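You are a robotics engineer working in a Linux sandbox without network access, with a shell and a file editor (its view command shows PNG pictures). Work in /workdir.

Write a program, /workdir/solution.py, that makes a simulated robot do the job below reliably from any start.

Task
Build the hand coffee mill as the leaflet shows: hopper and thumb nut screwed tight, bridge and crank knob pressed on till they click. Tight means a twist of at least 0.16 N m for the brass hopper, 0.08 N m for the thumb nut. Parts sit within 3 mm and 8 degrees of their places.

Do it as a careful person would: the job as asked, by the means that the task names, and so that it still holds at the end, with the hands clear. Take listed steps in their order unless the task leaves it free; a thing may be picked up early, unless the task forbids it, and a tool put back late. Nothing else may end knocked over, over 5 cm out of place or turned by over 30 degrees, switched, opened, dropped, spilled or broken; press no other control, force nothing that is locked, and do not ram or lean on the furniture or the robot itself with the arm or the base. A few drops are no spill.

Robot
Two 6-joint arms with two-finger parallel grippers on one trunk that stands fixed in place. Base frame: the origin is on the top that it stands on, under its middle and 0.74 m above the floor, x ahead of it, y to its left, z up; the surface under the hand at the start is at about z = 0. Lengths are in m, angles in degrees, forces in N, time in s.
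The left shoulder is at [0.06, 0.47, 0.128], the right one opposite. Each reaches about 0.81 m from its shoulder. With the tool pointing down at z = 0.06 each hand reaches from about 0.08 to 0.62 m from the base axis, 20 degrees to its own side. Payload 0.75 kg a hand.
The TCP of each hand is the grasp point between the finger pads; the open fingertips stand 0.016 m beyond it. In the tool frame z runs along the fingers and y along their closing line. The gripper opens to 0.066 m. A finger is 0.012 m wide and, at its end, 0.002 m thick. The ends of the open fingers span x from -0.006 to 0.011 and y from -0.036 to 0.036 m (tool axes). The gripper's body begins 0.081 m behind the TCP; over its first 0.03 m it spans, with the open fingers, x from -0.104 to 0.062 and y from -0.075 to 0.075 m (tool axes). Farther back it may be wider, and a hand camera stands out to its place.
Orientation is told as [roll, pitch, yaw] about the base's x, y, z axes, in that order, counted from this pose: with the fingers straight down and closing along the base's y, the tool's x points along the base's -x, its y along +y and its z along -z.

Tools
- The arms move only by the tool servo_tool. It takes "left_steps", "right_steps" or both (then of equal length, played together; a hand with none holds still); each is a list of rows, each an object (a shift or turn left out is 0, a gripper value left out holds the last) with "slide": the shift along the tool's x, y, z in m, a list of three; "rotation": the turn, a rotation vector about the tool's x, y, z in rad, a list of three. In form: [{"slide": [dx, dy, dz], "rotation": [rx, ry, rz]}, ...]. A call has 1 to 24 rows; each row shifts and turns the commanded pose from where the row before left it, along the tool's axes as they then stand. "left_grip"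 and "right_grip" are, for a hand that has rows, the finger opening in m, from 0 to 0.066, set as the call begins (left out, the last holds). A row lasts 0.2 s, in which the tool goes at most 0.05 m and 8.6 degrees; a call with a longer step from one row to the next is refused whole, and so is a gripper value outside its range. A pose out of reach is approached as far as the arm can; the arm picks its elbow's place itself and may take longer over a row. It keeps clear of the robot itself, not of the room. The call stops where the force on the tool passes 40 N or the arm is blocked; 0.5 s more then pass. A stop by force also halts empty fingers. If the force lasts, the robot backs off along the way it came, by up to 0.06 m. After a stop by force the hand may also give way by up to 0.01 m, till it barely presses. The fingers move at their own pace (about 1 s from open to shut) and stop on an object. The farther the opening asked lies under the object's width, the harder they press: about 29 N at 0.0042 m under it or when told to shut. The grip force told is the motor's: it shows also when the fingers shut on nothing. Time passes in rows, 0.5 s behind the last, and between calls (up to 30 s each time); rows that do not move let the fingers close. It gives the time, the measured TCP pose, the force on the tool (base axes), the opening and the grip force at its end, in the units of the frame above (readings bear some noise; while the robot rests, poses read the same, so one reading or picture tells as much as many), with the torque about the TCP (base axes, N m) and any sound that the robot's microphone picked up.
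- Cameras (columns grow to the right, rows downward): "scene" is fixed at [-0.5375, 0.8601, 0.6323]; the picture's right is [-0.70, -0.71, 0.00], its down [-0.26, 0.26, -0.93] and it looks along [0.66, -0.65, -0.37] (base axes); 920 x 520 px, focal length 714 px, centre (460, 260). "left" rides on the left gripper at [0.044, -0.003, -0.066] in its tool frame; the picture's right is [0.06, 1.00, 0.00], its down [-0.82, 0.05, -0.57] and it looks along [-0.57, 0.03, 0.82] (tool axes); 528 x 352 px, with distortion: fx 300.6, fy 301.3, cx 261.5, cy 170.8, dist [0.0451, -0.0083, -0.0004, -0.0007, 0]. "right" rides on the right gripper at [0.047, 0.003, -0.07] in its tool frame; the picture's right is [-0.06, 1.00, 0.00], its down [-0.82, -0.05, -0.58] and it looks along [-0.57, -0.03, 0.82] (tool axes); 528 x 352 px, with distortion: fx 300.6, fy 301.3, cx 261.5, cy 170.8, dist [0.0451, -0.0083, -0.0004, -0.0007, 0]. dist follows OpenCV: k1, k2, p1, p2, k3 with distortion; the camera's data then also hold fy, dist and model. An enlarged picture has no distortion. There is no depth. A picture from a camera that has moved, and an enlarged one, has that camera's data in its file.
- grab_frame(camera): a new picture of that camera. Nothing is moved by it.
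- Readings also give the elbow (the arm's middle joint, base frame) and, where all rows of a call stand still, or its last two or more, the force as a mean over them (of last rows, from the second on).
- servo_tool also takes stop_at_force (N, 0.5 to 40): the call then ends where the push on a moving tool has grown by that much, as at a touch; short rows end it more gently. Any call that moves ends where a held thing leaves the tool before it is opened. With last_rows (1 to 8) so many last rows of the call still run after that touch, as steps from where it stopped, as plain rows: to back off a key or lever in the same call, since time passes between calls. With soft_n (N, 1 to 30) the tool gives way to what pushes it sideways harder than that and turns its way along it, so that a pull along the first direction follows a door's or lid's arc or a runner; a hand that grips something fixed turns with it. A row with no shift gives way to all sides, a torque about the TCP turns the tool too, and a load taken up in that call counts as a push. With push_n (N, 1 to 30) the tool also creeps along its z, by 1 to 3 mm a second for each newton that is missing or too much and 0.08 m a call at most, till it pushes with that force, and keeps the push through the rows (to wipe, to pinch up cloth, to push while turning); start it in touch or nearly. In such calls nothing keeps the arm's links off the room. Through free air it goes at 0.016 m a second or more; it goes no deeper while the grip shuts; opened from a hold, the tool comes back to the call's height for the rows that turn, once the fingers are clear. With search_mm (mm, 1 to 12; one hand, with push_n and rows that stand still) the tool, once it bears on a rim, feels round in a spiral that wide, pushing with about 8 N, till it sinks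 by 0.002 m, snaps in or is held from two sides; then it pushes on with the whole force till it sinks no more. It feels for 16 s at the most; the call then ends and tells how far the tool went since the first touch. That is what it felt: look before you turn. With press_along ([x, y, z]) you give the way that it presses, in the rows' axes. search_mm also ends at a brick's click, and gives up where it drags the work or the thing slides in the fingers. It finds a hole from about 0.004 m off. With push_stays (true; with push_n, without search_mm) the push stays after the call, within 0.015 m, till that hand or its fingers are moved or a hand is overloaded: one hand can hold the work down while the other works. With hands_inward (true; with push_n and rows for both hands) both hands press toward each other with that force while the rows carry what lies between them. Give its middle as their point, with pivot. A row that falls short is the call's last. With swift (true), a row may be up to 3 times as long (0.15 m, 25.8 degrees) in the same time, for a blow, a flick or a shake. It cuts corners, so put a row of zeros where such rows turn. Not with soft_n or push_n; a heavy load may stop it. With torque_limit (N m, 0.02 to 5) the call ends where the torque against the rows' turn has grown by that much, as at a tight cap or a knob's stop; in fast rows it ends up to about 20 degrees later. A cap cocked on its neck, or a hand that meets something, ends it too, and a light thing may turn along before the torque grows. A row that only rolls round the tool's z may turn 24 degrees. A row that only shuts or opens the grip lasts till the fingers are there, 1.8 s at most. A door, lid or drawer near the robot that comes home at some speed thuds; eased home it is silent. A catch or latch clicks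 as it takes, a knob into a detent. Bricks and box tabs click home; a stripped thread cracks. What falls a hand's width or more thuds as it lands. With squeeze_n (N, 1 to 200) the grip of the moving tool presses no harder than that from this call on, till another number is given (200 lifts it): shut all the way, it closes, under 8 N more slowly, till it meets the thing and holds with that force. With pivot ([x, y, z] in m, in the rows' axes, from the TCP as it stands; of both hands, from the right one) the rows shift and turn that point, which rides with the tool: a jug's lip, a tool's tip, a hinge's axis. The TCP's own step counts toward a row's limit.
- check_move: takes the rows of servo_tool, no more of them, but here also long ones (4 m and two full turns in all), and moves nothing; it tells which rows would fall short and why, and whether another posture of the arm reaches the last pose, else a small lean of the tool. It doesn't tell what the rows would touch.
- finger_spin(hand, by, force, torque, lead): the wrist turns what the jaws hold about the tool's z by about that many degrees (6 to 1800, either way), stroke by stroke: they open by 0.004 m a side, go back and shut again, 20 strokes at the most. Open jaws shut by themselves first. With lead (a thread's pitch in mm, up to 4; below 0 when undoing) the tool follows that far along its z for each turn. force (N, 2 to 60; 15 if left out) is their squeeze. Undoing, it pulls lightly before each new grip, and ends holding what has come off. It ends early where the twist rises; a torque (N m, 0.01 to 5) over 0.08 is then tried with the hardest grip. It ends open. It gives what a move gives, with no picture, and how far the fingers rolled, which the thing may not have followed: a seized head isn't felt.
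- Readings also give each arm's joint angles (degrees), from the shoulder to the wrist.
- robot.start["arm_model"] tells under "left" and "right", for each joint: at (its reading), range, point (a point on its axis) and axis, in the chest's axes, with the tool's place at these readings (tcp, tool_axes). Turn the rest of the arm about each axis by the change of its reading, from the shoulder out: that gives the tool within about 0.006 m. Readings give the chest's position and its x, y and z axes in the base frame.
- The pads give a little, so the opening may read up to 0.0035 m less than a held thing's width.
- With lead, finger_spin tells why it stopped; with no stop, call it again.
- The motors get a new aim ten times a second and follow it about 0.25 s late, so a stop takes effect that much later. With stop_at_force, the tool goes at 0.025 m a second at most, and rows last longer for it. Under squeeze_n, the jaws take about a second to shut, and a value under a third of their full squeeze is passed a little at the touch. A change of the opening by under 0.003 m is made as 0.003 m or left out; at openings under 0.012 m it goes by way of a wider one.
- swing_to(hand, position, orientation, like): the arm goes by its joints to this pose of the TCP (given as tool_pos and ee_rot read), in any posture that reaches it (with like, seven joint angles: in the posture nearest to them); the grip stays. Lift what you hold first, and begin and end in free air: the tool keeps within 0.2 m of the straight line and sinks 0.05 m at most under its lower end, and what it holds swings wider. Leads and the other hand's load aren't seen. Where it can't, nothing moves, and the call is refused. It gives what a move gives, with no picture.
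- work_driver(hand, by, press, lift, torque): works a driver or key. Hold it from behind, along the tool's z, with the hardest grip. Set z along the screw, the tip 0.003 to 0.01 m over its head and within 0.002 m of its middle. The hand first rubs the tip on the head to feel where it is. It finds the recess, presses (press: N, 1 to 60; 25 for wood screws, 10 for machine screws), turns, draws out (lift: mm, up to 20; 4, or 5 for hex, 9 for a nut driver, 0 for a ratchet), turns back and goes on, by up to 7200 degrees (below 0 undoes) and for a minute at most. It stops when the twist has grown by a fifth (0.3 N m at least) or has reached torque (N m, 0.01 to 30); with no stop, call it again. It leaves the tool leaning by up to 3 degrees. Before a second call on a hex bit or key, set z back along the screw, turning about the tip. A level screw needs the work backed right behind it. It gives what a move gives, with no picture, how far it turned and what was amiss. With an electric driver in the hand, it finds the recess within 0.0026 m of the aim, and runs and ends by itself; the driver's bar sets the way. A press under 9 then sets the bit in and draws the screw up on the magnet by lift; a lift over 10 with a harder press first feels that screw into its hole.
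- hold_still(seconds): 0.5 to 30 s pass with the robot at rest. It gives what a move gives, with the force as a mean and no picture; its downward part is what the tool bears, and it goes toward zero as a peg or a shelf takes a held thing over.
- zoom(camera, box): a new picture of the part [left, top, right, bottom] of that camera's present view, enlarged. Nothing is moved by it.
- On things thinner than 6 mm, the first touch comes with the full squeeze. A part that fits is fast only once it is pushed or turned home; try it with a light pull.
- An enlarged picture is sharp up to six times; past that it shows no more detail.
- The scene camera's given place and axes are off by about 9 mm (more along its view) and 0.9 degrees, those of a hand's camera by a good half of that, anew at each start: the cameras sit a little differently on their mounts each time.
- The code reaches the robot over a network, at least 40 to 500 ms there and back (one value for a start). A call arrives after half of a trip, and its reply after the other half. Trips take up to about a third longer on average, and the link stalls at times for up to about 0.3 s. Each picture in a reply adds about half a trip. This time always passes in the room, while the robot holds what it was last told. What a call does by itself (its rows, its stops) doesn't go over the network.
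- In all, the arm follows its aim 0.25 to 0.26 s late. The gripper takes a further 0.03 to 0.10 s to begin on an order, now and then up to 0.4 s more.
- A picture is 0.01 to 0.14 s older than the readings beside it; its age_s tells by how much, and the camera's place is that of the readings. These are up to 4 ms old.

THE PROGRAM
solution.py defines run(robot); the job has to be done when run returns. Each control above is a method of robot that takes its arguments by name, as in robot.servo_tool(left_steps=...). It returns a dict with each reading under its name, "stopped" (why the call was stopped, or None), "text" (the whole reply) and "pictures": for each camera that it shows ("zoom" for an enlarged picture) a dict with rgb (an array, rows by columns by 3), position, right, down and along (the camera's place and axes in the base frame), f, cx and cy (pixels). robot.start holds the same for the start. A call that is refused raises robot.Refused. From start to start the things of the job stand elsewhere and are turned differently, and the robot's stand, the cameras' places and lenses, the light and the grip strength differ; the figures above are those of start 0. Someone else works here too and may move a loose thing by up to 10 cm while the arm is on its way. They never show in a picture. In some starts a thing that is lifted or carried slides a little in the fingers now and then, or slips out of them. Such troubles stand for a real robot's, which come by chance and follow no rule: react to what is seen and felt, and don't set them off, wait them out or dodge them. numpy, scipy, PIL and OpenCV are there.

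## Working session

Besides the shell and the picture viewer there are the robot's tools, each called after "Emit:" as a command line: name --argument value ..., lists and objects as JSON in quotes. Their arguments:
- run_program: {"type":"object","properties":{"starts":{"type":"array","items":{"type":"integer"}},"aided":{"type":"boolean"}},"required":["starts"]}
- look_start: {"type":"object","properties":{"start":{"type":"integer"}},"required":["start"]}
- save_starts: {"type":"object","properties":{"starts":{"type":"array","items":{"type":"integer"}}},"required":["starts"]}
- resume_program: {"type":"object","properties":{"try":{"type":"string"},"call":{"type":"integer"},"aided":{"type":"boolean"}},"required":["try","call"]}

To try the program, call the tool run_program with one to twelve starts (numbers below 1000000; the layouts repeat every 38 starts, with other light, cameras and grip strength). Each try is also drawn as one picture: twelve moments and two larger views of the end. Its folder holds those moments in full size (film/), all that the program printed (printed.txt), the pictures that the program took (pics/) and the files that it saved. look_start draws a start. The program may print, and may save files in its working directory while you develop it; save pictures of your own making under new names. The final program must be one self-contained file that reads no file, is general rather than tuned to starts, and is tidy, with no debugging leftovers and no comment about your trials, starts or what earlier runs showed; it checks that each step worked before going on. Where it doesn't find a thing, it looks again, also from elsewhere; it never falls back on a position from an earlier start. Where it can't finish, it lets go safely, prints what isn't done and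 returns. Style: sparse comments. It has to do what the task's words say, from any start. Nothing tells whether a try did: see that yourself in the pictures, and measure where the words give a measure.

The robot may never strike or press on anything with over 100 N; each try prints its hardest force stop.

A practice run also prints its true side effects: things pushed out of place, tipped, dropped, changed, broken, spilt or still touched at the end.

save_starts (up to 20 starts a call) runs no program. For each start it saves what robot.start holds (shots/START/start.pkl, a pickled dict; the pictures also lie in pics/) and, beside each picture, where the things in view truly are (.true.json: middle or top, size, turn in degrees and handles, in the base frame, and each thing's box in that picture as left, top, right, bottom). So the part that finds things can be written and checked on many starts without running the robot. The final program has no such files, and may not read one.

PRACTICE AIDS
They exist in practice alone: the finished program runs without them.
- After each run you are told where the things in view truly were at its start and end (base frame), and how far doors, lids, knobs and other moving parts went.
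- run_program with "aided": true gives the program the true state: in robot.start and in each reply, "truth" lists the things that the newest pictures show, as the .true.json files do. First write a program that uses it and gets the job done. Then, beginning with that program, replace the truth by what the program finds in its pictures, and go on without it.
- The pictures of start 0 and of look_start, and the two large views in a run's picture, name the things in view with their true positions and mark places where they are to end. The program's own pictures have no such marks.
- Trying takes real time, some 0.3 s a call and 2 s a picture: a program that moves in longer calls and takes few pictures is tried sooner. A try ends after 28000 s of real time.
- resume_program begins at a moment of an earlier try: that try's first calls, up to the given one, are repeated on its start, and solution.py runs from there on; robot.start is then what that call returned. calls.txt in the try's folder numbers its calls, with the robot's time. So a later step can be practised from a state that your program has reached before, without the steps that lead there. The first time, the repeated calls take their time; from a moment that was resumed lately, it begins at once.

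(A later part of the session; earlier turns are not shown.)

View /tmp/a.png

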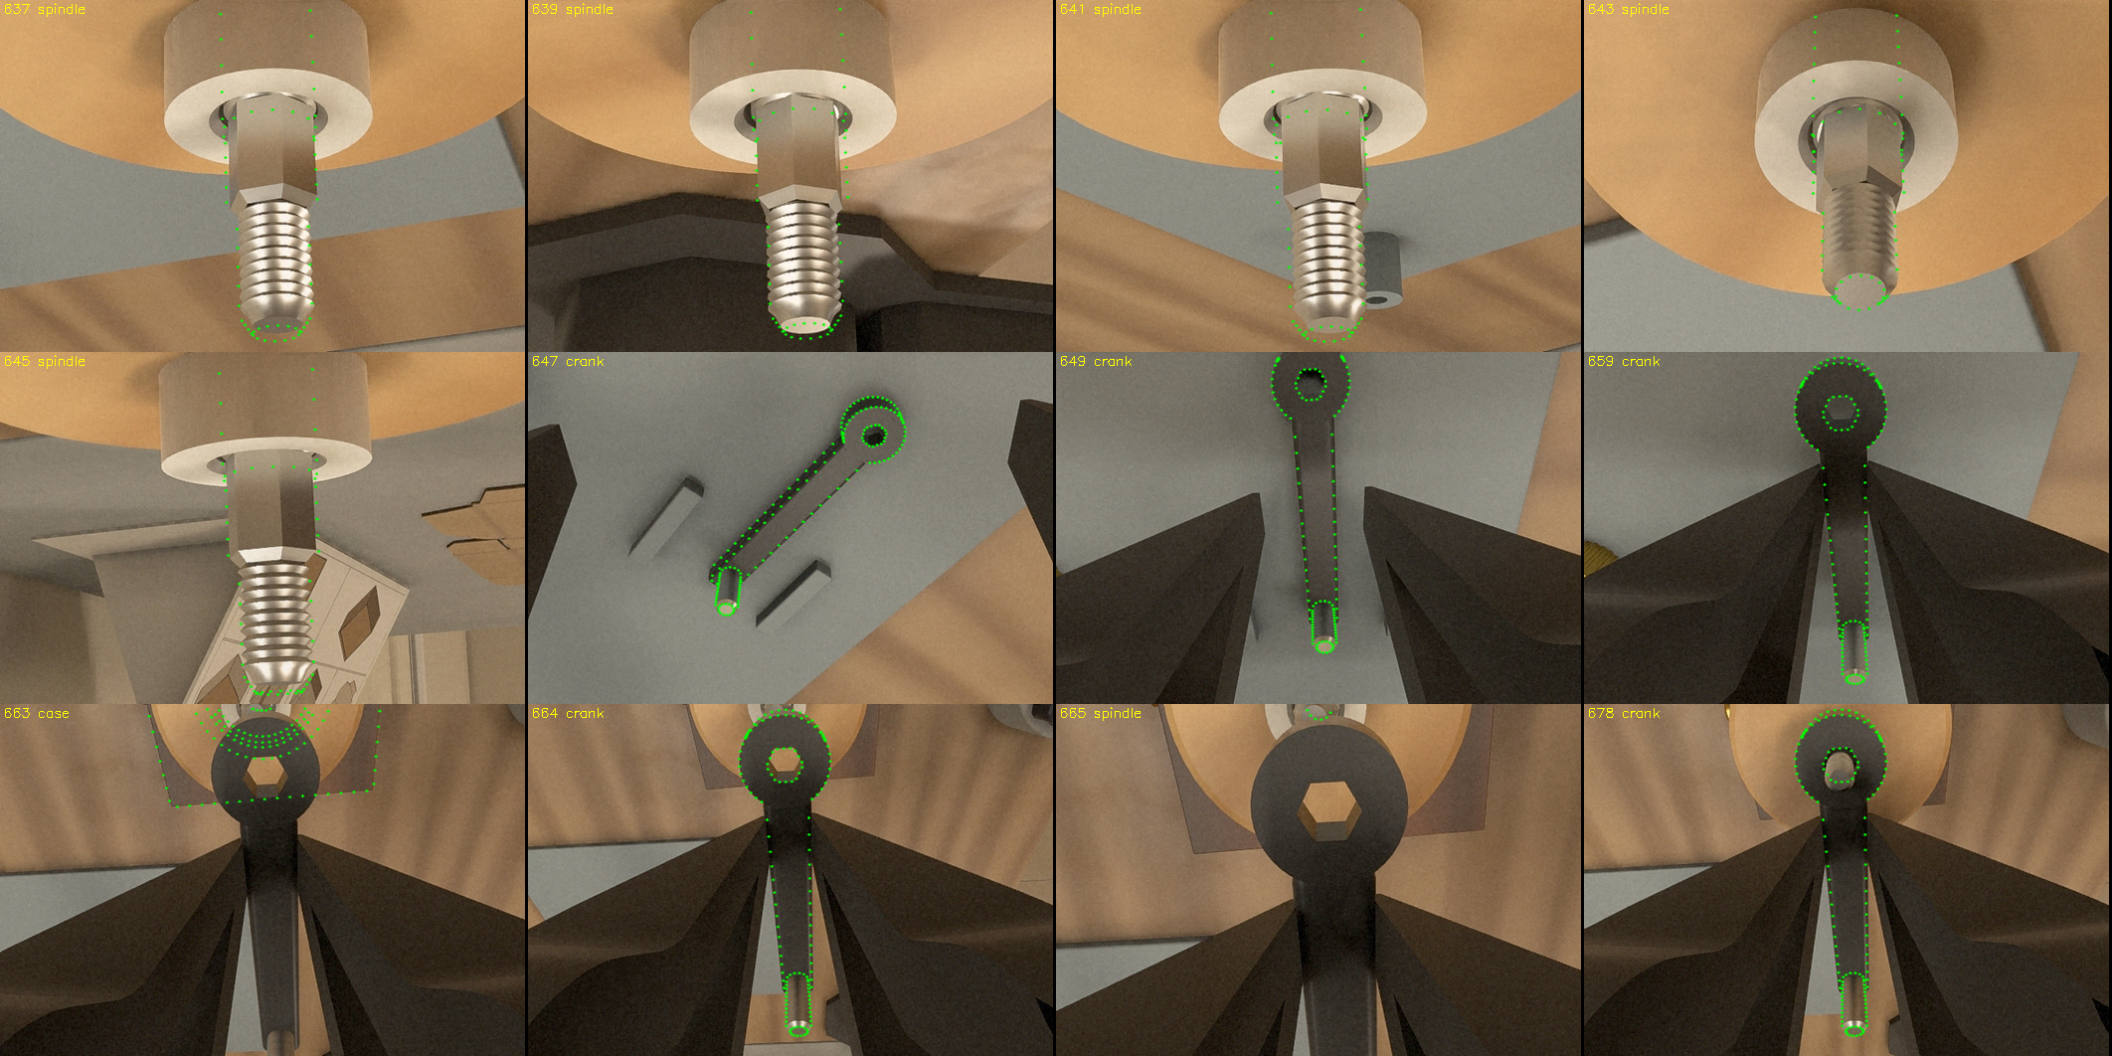

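```bash
cd /workdir; wc -l src/*.py dev/*.py
```

```text
    90 src/p0_base.py
   113 src/p1_shape.py
   106 src/p2_parts.py
   170 src/p3_fit.py
   240 src/p4_arm.py
    70 src/p5_calib.py
   116 src/p6_room.py
   190 src/p7_bench.py
    14 dev/a1.py
    16 dev/a10.py
    16 dev/a11.py
    18 dev/a12.py
    15 dev/a13.py
    46 dev/a14.py
     9 dev/a15.py
    25 dev/a16.py
    14 dev/a17.py
    30 dev/a18.py
    12 dev/a19.py
     6 dev/a2.py
    28 dev/a20.py
     4 dev/a21.py
    13 dev/a22.py
    21 dev/a23.py
    24 dev/a24.py
    14 dev/a25.py
     6 dev/a26.py
     6 dev/a27.py
    31 dev/a28.py
    18 dev/a29.py
    37 dev/a3.py
    23 dev/a4.py
    38 dev/a5.py
     6 dev/a6.py
    44 dev/a7.py
    31 dev/a8.py
    12 dev/a9.py
     6 dev/build.py
    77 dev/e.py
    58 dev/f.py
    40 dev/h.py
    18 dev/mont.py
    17 dev/notes.py
    72 dev/shapes0.py
    59 dev/t1.py
    30 dev/t2.py
    31 dev/t3.py
    49 dev/t4.py
     6 dev/t5.py
     8 dev/t6.py
    40 dev/vz.py
    67 dev/x0.py
  2250 total
```

```bash
cd /workdir; cat src/p0_base.py src/p1_shape.py src/p2_parts.py
```

```text
"""Builds the hand coffee mill: every part is found and steered by fitting its outline in the hand cameras."""
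from copy import copy
from functools import lru_cache
from itertools import product

import numpy as np
import cv2
from numpy.lib.stride_tricks import sliding_window_view
from scipy.spatial import ConvexHull
from scipy.spatial.transform import Rotation

MM = 1e-3
DEG = np.pi / 180
EX, EY, EZ = np.eye(3)


# ---------------------------------------------------------------- poses

def unit(v):
    v = np.asarray(v, float)
    return v / (np.linalg.norm(v, axis=-1, keepdims=True) + 1e-12)


def norm(v):
    return float(np.linalg.norm(v))


def wrap(angle, period=2 * np.pi):
    return (angle + period / 2) % period - period / 2


def rot(vector):
    return cv2.Rodrigues(np.asarray(vector, float))[0]


def rotvec(matrix):
    return Rotation.from_matrix(matrix[:3, :3]).as_rotvec()


def pose(p=(0, 0, 0), turn=None):
    T = np.eye(4)
    T[:3, 3] = p
    if turn is not None:
        turn = np.asarray(turn, float)
        T[:3, :3] = turn if turn.ndim == 2 else rot(turn)
    return T


def inv(T):
    return pose(-T[:3, :3].T @ T[:3, 3], T[:3, :3].T)


def apply(T, points):
    return np.asarray(points) @ T[:3, :3].T + T[:3, 3]


def shifted(T, by):
    return pose(T[:3, 3] + by, T[:3, :3])


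def nudged(T, step):
    """Shifts a pose and turns it about its own origin, both in the outer axes."""
    return pose(T[:3, 3] + step[:3], rot(step[3:]) @ T[:3, :3])


def gap_to(A, B):
    return np.r_[B[:3, 3] - A[:3, 3], rotvec(B[:3, :3] @ A[:3, :3].T)]


def squared_up(matrix):
    u, _, v = np.linalg.svd(np.asarray(matrix, float))
    return u @ v


def turn_between(a, b):
    axis = np.cross(unit(a), unit(b))
    return unit(axis) * np.arctan2(norm(axis), unit(a) @ unit(b))


def heading(v):
    return float(np.arctan2(v[1], v[0]))


def level(angle):
    return np.array([np.cos(angle), np.sin(angle), 0.0])


def tilt_of(T):
    return float(np.arccos(np.clip(T[2, 2], -1, 1)))


# ---------------------------------------------------------------- shapes

class Shape:
    """Solids that hide what lies behind them, and the edges that show in a picture. Built in mm."""

    def __init__(self):
        self.points, self.tangents, self.weights = np.zeros((0, 3)), np.zeros((0, 3)), np.zeros(0)
        self.bands, self.walls, self.hulls = np.zeros((0, 6)), [], []
        self.corners = np.zeros((0, 3))

    def _add(self, points, tangents, weight):
        self.points = np.vstack([self.points, points * MM])
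        self.tangents = np.vstack([self.tangents, tangents])
        self.weights = np.r_[self.weights, np.full(len(points), weight)]
        return self

    def circle(self, r, z, n=40, at=(0, 0), weight=1.0, arc=(0, 360)):
        a = (arc[0] + (np.arange(n) + 0.5) / n * (arc[1] - arc[0])) * DEG
        ring = np.c_[at[0] + r * np.cos(a), at[1] + r * np.sin(a), np.full(n, z)]
        return self._add(ring, np.c_[-np.sin(a), np.cos(a), np.zeros(n)], weight)

    def line(self, a, b, n=12, weight=1.0):
        a, b = np.array(a, float), np.array(b, float)
        s = (np.arange(n)[:, None] + 0.5) / n
        return self._add(a + s * (b - a), np.tile(unit(b - a), (n, 1)), weight)

    def loop(self, corners, n=12, weight=1.0):
        for a, b in zip(corners, corners[1:] + corners[:1]):
            self.line(a, b, n, weight)
        return self

    def wall(self, r0, z0, r1, z1, n=8, at=(0, 0), weight=1.0):
        """The two outlines of a round wall, which depend on where it is seen from."""
        self.walls.append((np.array([r0, z0, r1, z1, *at]) * MM, n, weight))
        return self

    def lathe(self, profile, at=(0, 0)):
        p = np.array(profile, float)
        bands = np.c_[p, np.roll(p, -1, 0), np.tile(at, (len(p), 1))]
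        self.bands = np.vstack([self.bands, bands[np.maximum(bands[:, 0], bands[:, 2]) > 0] * MM])
        r, a = p[:, 0].max(), np.arange(12) * np.pi / 6
        rims = [np.c_[at[0] + r * np.cos(a), at[1] + r * np.sin(a), np.full(12, z)] for z in (p[:, 1].min(), p[:, 1].max())]
        self.corners = np.vstack([self.corners, np.vstack(rims) * MM])
        return self

    def hull(self, corners):
        corners = np.array(corners, float) * MM
        self.hulls.append(np.unique(ConvexHull(corners).equations.round(9), axis=0))
        self.corners = np.vstack([self.corners, corners])
        return self

    def block(self, xs, ys, zs):
        return self.hull([(x, y, z) for x in xs for y in ys for z in zs])

    def turned(self, profile, unseen=(), walls=(), at=(0, 0)):
        """A round solid with a circle at each corner of its profile."""
        for k, (r, z) in enumerate(profile):
            if r > 0 and k not in unseen:
                self.circle(r, z, int(np.clip(3 * r, 14, 48)), at)
        for k in walls:
            self.wall(*profile[k], *profile[k + 1], int(np.clip(0.7 * abs(profile[k + 1][1] - profile[k][1]), 4, 16)), at)
        return self.lathe(profile, at)

    def bare(self):
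        edges = copy(self)
        edges.hulls = []
        return edges

    def edges(self, eye):
        points, tangents, weights = [self.points], [self.tangents], [self.weights]
        for (r0, z0, r1, z1, x, y), n, weight in self.walls:
            e = eye - (x, y, 0)
            cosine = (r0 + (r1 - r0) * (e[2] - z0) / (z1 - z0)) / (np.hypot(e[0], e[1]) + 1e-9)
            for side in (-1, 1):
                out = level(heading(e) + side * np.arccos(np.clip(cosine, -1, 1)))
                a, b = out * (r0 + 2e-5) + (x, y, z0), out * (r1 + 2e-5) + (x, y, z1)
                points.append(a + (np.arange(n)[:, None] + 0.5) / n * (b - a))
                tangents.append(np.tile(unit(b - a), (n, 1)))
                weights.append(np.full(n, weight if abs(cosine) < 0.98 else 0.0))
        return np.vstack(points), np.vstack(tangents), np.concatenate(weights)

    def hides(self, points, eye, skin=0.5 * MM):
        """Which of the points cannot be seen from the eye."""
        rays = eye - points
        reach = np.linalg.norm(rays, axis=1)
        rays = rays / reach[:, None]
        hidden = np.zeros(len(points), bool)
        with np.errstate(divide='ignore', invalid='ignore'):
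            for planes in self.hulls:
                rate = rays @ planes[:, :3].T
                t = -(points @ planes[:, :3].T + planes[:, 3]) / np.where(abs(rate) < 1e-9, 1e-9, rate)
                first = np.maximum(np.where(rate < 0, t, -1).max(1), 0)
                hidden |= np.minimum(np.where(rate >= 0, t, 9).min(1), reach) - first > skin
            if len(self.bands):
                r0, z0, r1, z1, x, y = self.bands.T
                px, py, pz = points[:, :1] - x, points[:, 1:2] - y, points[:, 2:] - z0
                dx, dy, dz = rays[:, :1], rays[:, 1:2], rays[:, 2:]
                flat = abs(z1 - z0) < 1e-7
                t = -pz / dz
                r = np.hypot(px + t * dx, py + t * dy)
                hit = flat & (t > skin) & (t < reach[:, None]) & ((r - r0) * (r - r1) < 0)
                slope = (r1 - r0) / np.where(flat, 1, z1 - z0)
                rim = r0 + slope * pz
                a = dx * dx + dy * dy - (slope * dz) ** 2
                b = px * dx + py * dy - rim * slope * dz
                root = np.sqrt(b * b - a * (px * px + py * py - rim * rim))
                for t in ((-b + root) / a, (-b - root) / a):
                    z = pz + t * dz
                    hit |= ~flat & (t > skin) & (t < reach[:, None]) & (z * (z - z1 + z0) < 0)
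                hidden |= hit.any(1)
        return hidden



# ---------------------------------------------------------------- the kit (mm, each part standing on z = 0)

def oblong(x, y, z):
    return [(-x, -y, z), (x, -y, z), (x, y, z), (-x, y, z)]


def hexagon(across, z):
    return [tuple(level((k + 0.5) * np.pi / 3) * across / np.sqrt(3) + z * EZ) for k in range(6)]


def case_shape(front=True):
    s = Shape()
    s.block((-61.5, 61.5), (-61.5, 61.5), (2, 14.2)).loop(oblong(61.5, 61.5, 14.3), 10).loop(oblong(61.5, 61.5, 2), 10, 0.6)
    s.block((-56, 56), (-56, 56), (56, 76)).loop(oblong(56, 56, 76), 16).loop(oblong(56, 56, 56), 10, 0.6)
    for x, y, _ in oblong(1, 1, 0):
        s.line((56 * x, 56 * y, 56), (56 * x, 56 * y, 76), 4).line((52 * x, 52 * y, 14), (52 * x, 52 * y, 56), 6)
    a, b, c, d = oblong(52, 52, 14.3)
    s.line(b, c, 10).line(c, d, 10).line(d, a, 10)
    if front:
        s.block((-52, -28.6), (-52, 52), (14, 56)).block((28.6, 52), (-52, 52), (14, 56)).block((-29, 29), (40, 52), (14, 56))
        for x in (-1, 1):
            s.line((52 * x, -52, 14.3), (28.6 * x, -52, 14.3), 4).line((28.6 * x, -52, 14), (28.6 * x, -52, 56), 8)
    else:
        s.block((-52, 52), (-52, 52), (14, 56)).line(a, b, 10)
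    collar = [(34, 76.05), (34, 80), (26.5, 80), (26.5, 90), (24.4, 90), (23.5, 89), (23.5, 80), (12.2, 80), (11.3, 79.1), (11.3, 76.05)]
    return s.turned(collar, (5, 8), (2,)).circle(4.25, 76.05, 14)


def drawer_shape():
    s, w, l, h, t = Shape(), 27.6, 45, 39.7, 3.1
    s.block((-w, t - w), (-l, l), (0, h)).block((w - t, w), (-l, l), (0, h)).block((-w, w), (-l, l), (0, 2))
    s.block((-w, w), (-l, t - l), (0, h)).block((-w, w), (l - t, l), (0, h))
    s.loop(oblong(w, l, h), 14).loop(oblong(w, l, 0), 14).loop(oblong(w - t, l - t, h), 14).loop(oblong(w - t, l - t, 2), 10, 0.5)
    for x, y, _ in oblong(w, l, 0):
        s.line((x, y, 0), (x, y, h), 8)
    return s.hull([(8 * np.cos(a), y, 20 + 8 * np.sin(a)) for a in np.arange(8) * np.pi / 4 for y in (-64, -52)])


def spindle_shape():
    profile = [(0, 0), (3, 0), (4, 1), (4, 24.5), (7, 24.5), (7, 26.7), (4, 26.7), (4, 68), (4, 110.7), (3.4, 110.8),
               (3.4, 118.8), (2.95, 118.9), (2.95, 127.4), (1.9, 129), (0, 129)]
    s = Shape().turned(profile, (7, 9, 10, 11, 12), (2, 4, 6, 7, 11, 12))
    return s.wall(3.8, 111, 3.8, 118, 5, weight=0.5)


def hex_shape():
    s = Shape().lathe([(0, 90), (3.2, 90), (3.2, 118), (0, 118)]).loop(hexagon(6.7, 118), 4)
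    for x, y, _ in hexagon(6.7, 0):
        s.line((x, y, 111.5), (x, y, 118), 10)
    return s


def crank_shape():
    s = Shape().lathe([(3.7, 0), (10, 0), (10, 8), (3.7, 8)]).wall(10, 0, 10, 8, 5).loop(hexagon(7.2, 8), 3)
    s.block((9, 85), (-5.2, 5.2), (0.2, 6.8))
    for z in (0, 8):
        s.circle(10, z, 32, arc=(32, 328))
    for z in (0.2, 6.8):
        s.line((11, -5.2, z), (85, -5.2, z), 16).line((11, 5.2, z), (85, 5.2, z), 16).line((85, -5.2, z), (85, 5.2, z), 4)
    return s.turned([(0, 6.8), (4, 6.8), (4, 25), (2.8, 26), (0, 26)], (2,), (1,), (78, 0))


def bridge_shape():
    s = Shape().turned([(25.7, 0), (25.7, 6), (30, 6), (30, 14), (22, 14), (22, 0)], (1,), (0, 2))
    return s.turned([(14.6, 3), (14.6, 14), (12.1, 14), (11.3, 13.2), (11.3, 10), (4.7, 10), (4.7, 3)], (3, 6))


class Kind:
    """A part: its looks, its bulk as rounded boxes (middle, half sizes, corner radius) and its height in the mill.

    A grip is (x, y, width, height of the fingertips, direction of the hand or None for any).
    """

    def __init__(self, name, shape, seat, tips=(), grips=(), bulk=None):
        self.name, self.shape, self.seat = name, shape, seat * MM
        low, high = shape.corners.min(0), shape.corners.max(0)
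        self.middle, self.size, self.height, self.radius = (low + high) / 2, norm(high - low), high[2], -low[0]
        self.round = not grips
        r, h = self.radius / MM, self.height / MM / 2
        self.bulk = np.array(bulk or [(0, 0, h, r, r, h, r)], float) * MM
        self.grips = list(grips) or [(0, 0, 2 * self.bulk[0, 3] / MM, tip, None) for tip in tips]


def round_part(profile, unseen=(), walls=(0,)):
    return Shape().turned(profile, unseen, walls)


PLAIN_CASE, SPINDLE_HEX = case_shape(False), hex_shape()
CASE = Kind('case', case_shape(), 0, grips=[(0, 0, 53, 81.5, None)],
            bulk=[(0, 0, 7, 61.5, 61.5, 7, 0), (0, 0, 45, 56, 56, 31, 0), (0, 0, 83, 26.5, 26.5, 7, 26.5)])
DRAWER = Kind('drawer', drawer_shape(), 14, grips=[(0, y, 56, 20, way) for y in (-28, -18) for way in (90, -90)],
              bulk=[(0, 0, 20, 28, 45, 20, 0), (0, -55, 20, 8, 10, 8, 0)])
BEARING = Kind('bearing', round_part([(11, 0), (11, 8), (4.9, 8), (4.3, 7.4), (4.3, 0)], (3, 4)).circle(9.2, 8, 28).circle(6.05, 8, 20), 76, [3])
SPINDLE = Kind('spindle', spindle_shape(), 59.5, [55, 75], bulk=[(0, 0, 64.5, 4, 4, 64.5, 4)])
CONE = Kind('cone burr', round_part([(14, 0), (14, 9), (12.1, 9), (8, 20), (4.3, 20), (4.3, 0)], (2, 5), (0, 2)), 86, [2.5])
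RING = Kind('ring burr', round_part([(23, 0), (23, 26), (20, 26), (15, 0)]), 80, [16])
HOPPER = Kind('hopper', round_part([(30, 0), (30, 62), (27, 62), (27, 32.5), (19.3, 21), (26.6, 20), (26.6, 0)], (5, 6)), 80, [28])
BRIDGE = Kind('bridge', bridge_shape(), 136, [7.5])
LID = Kind('lid', round_part([(30, 0), (30, 9), (28, 11), (4.5, 11), (4.5, 5.6), (26, 5.6), (26, 0)], (5, 6)), 150, [2.5])
SPACER = Kind('spacer', round_part([(9, 0), (9, 8), (5.15, 8), (4.35, 7.2), (4.35, 0.5)], (3,)), 161, [2])
CRANK = Kind('crank', crank_shape(), 169, grips=[(x, 0, 10.4, 1.8, way) for x in (20, 35) for way in (0, 180)],
             bulk=[(0, 0, 4, 10, 10, 4, 10), (47, 0, 3.5, 38, 5.2, 3.5, 0), (78, 0, 13, 4, 4, 13, 4)])
NUT = Kind('thumb nut', round_part([(0, 0), (12, 0), (12, 14.6), (0, 15)], (), (1,)), 177, [4])
KNOB = Kind('crank knob', round_part([(0, 0), (14, 0), (14, 25), (12, 30), (0, 32)], (2,), (1, 2)), 177, [10])
```

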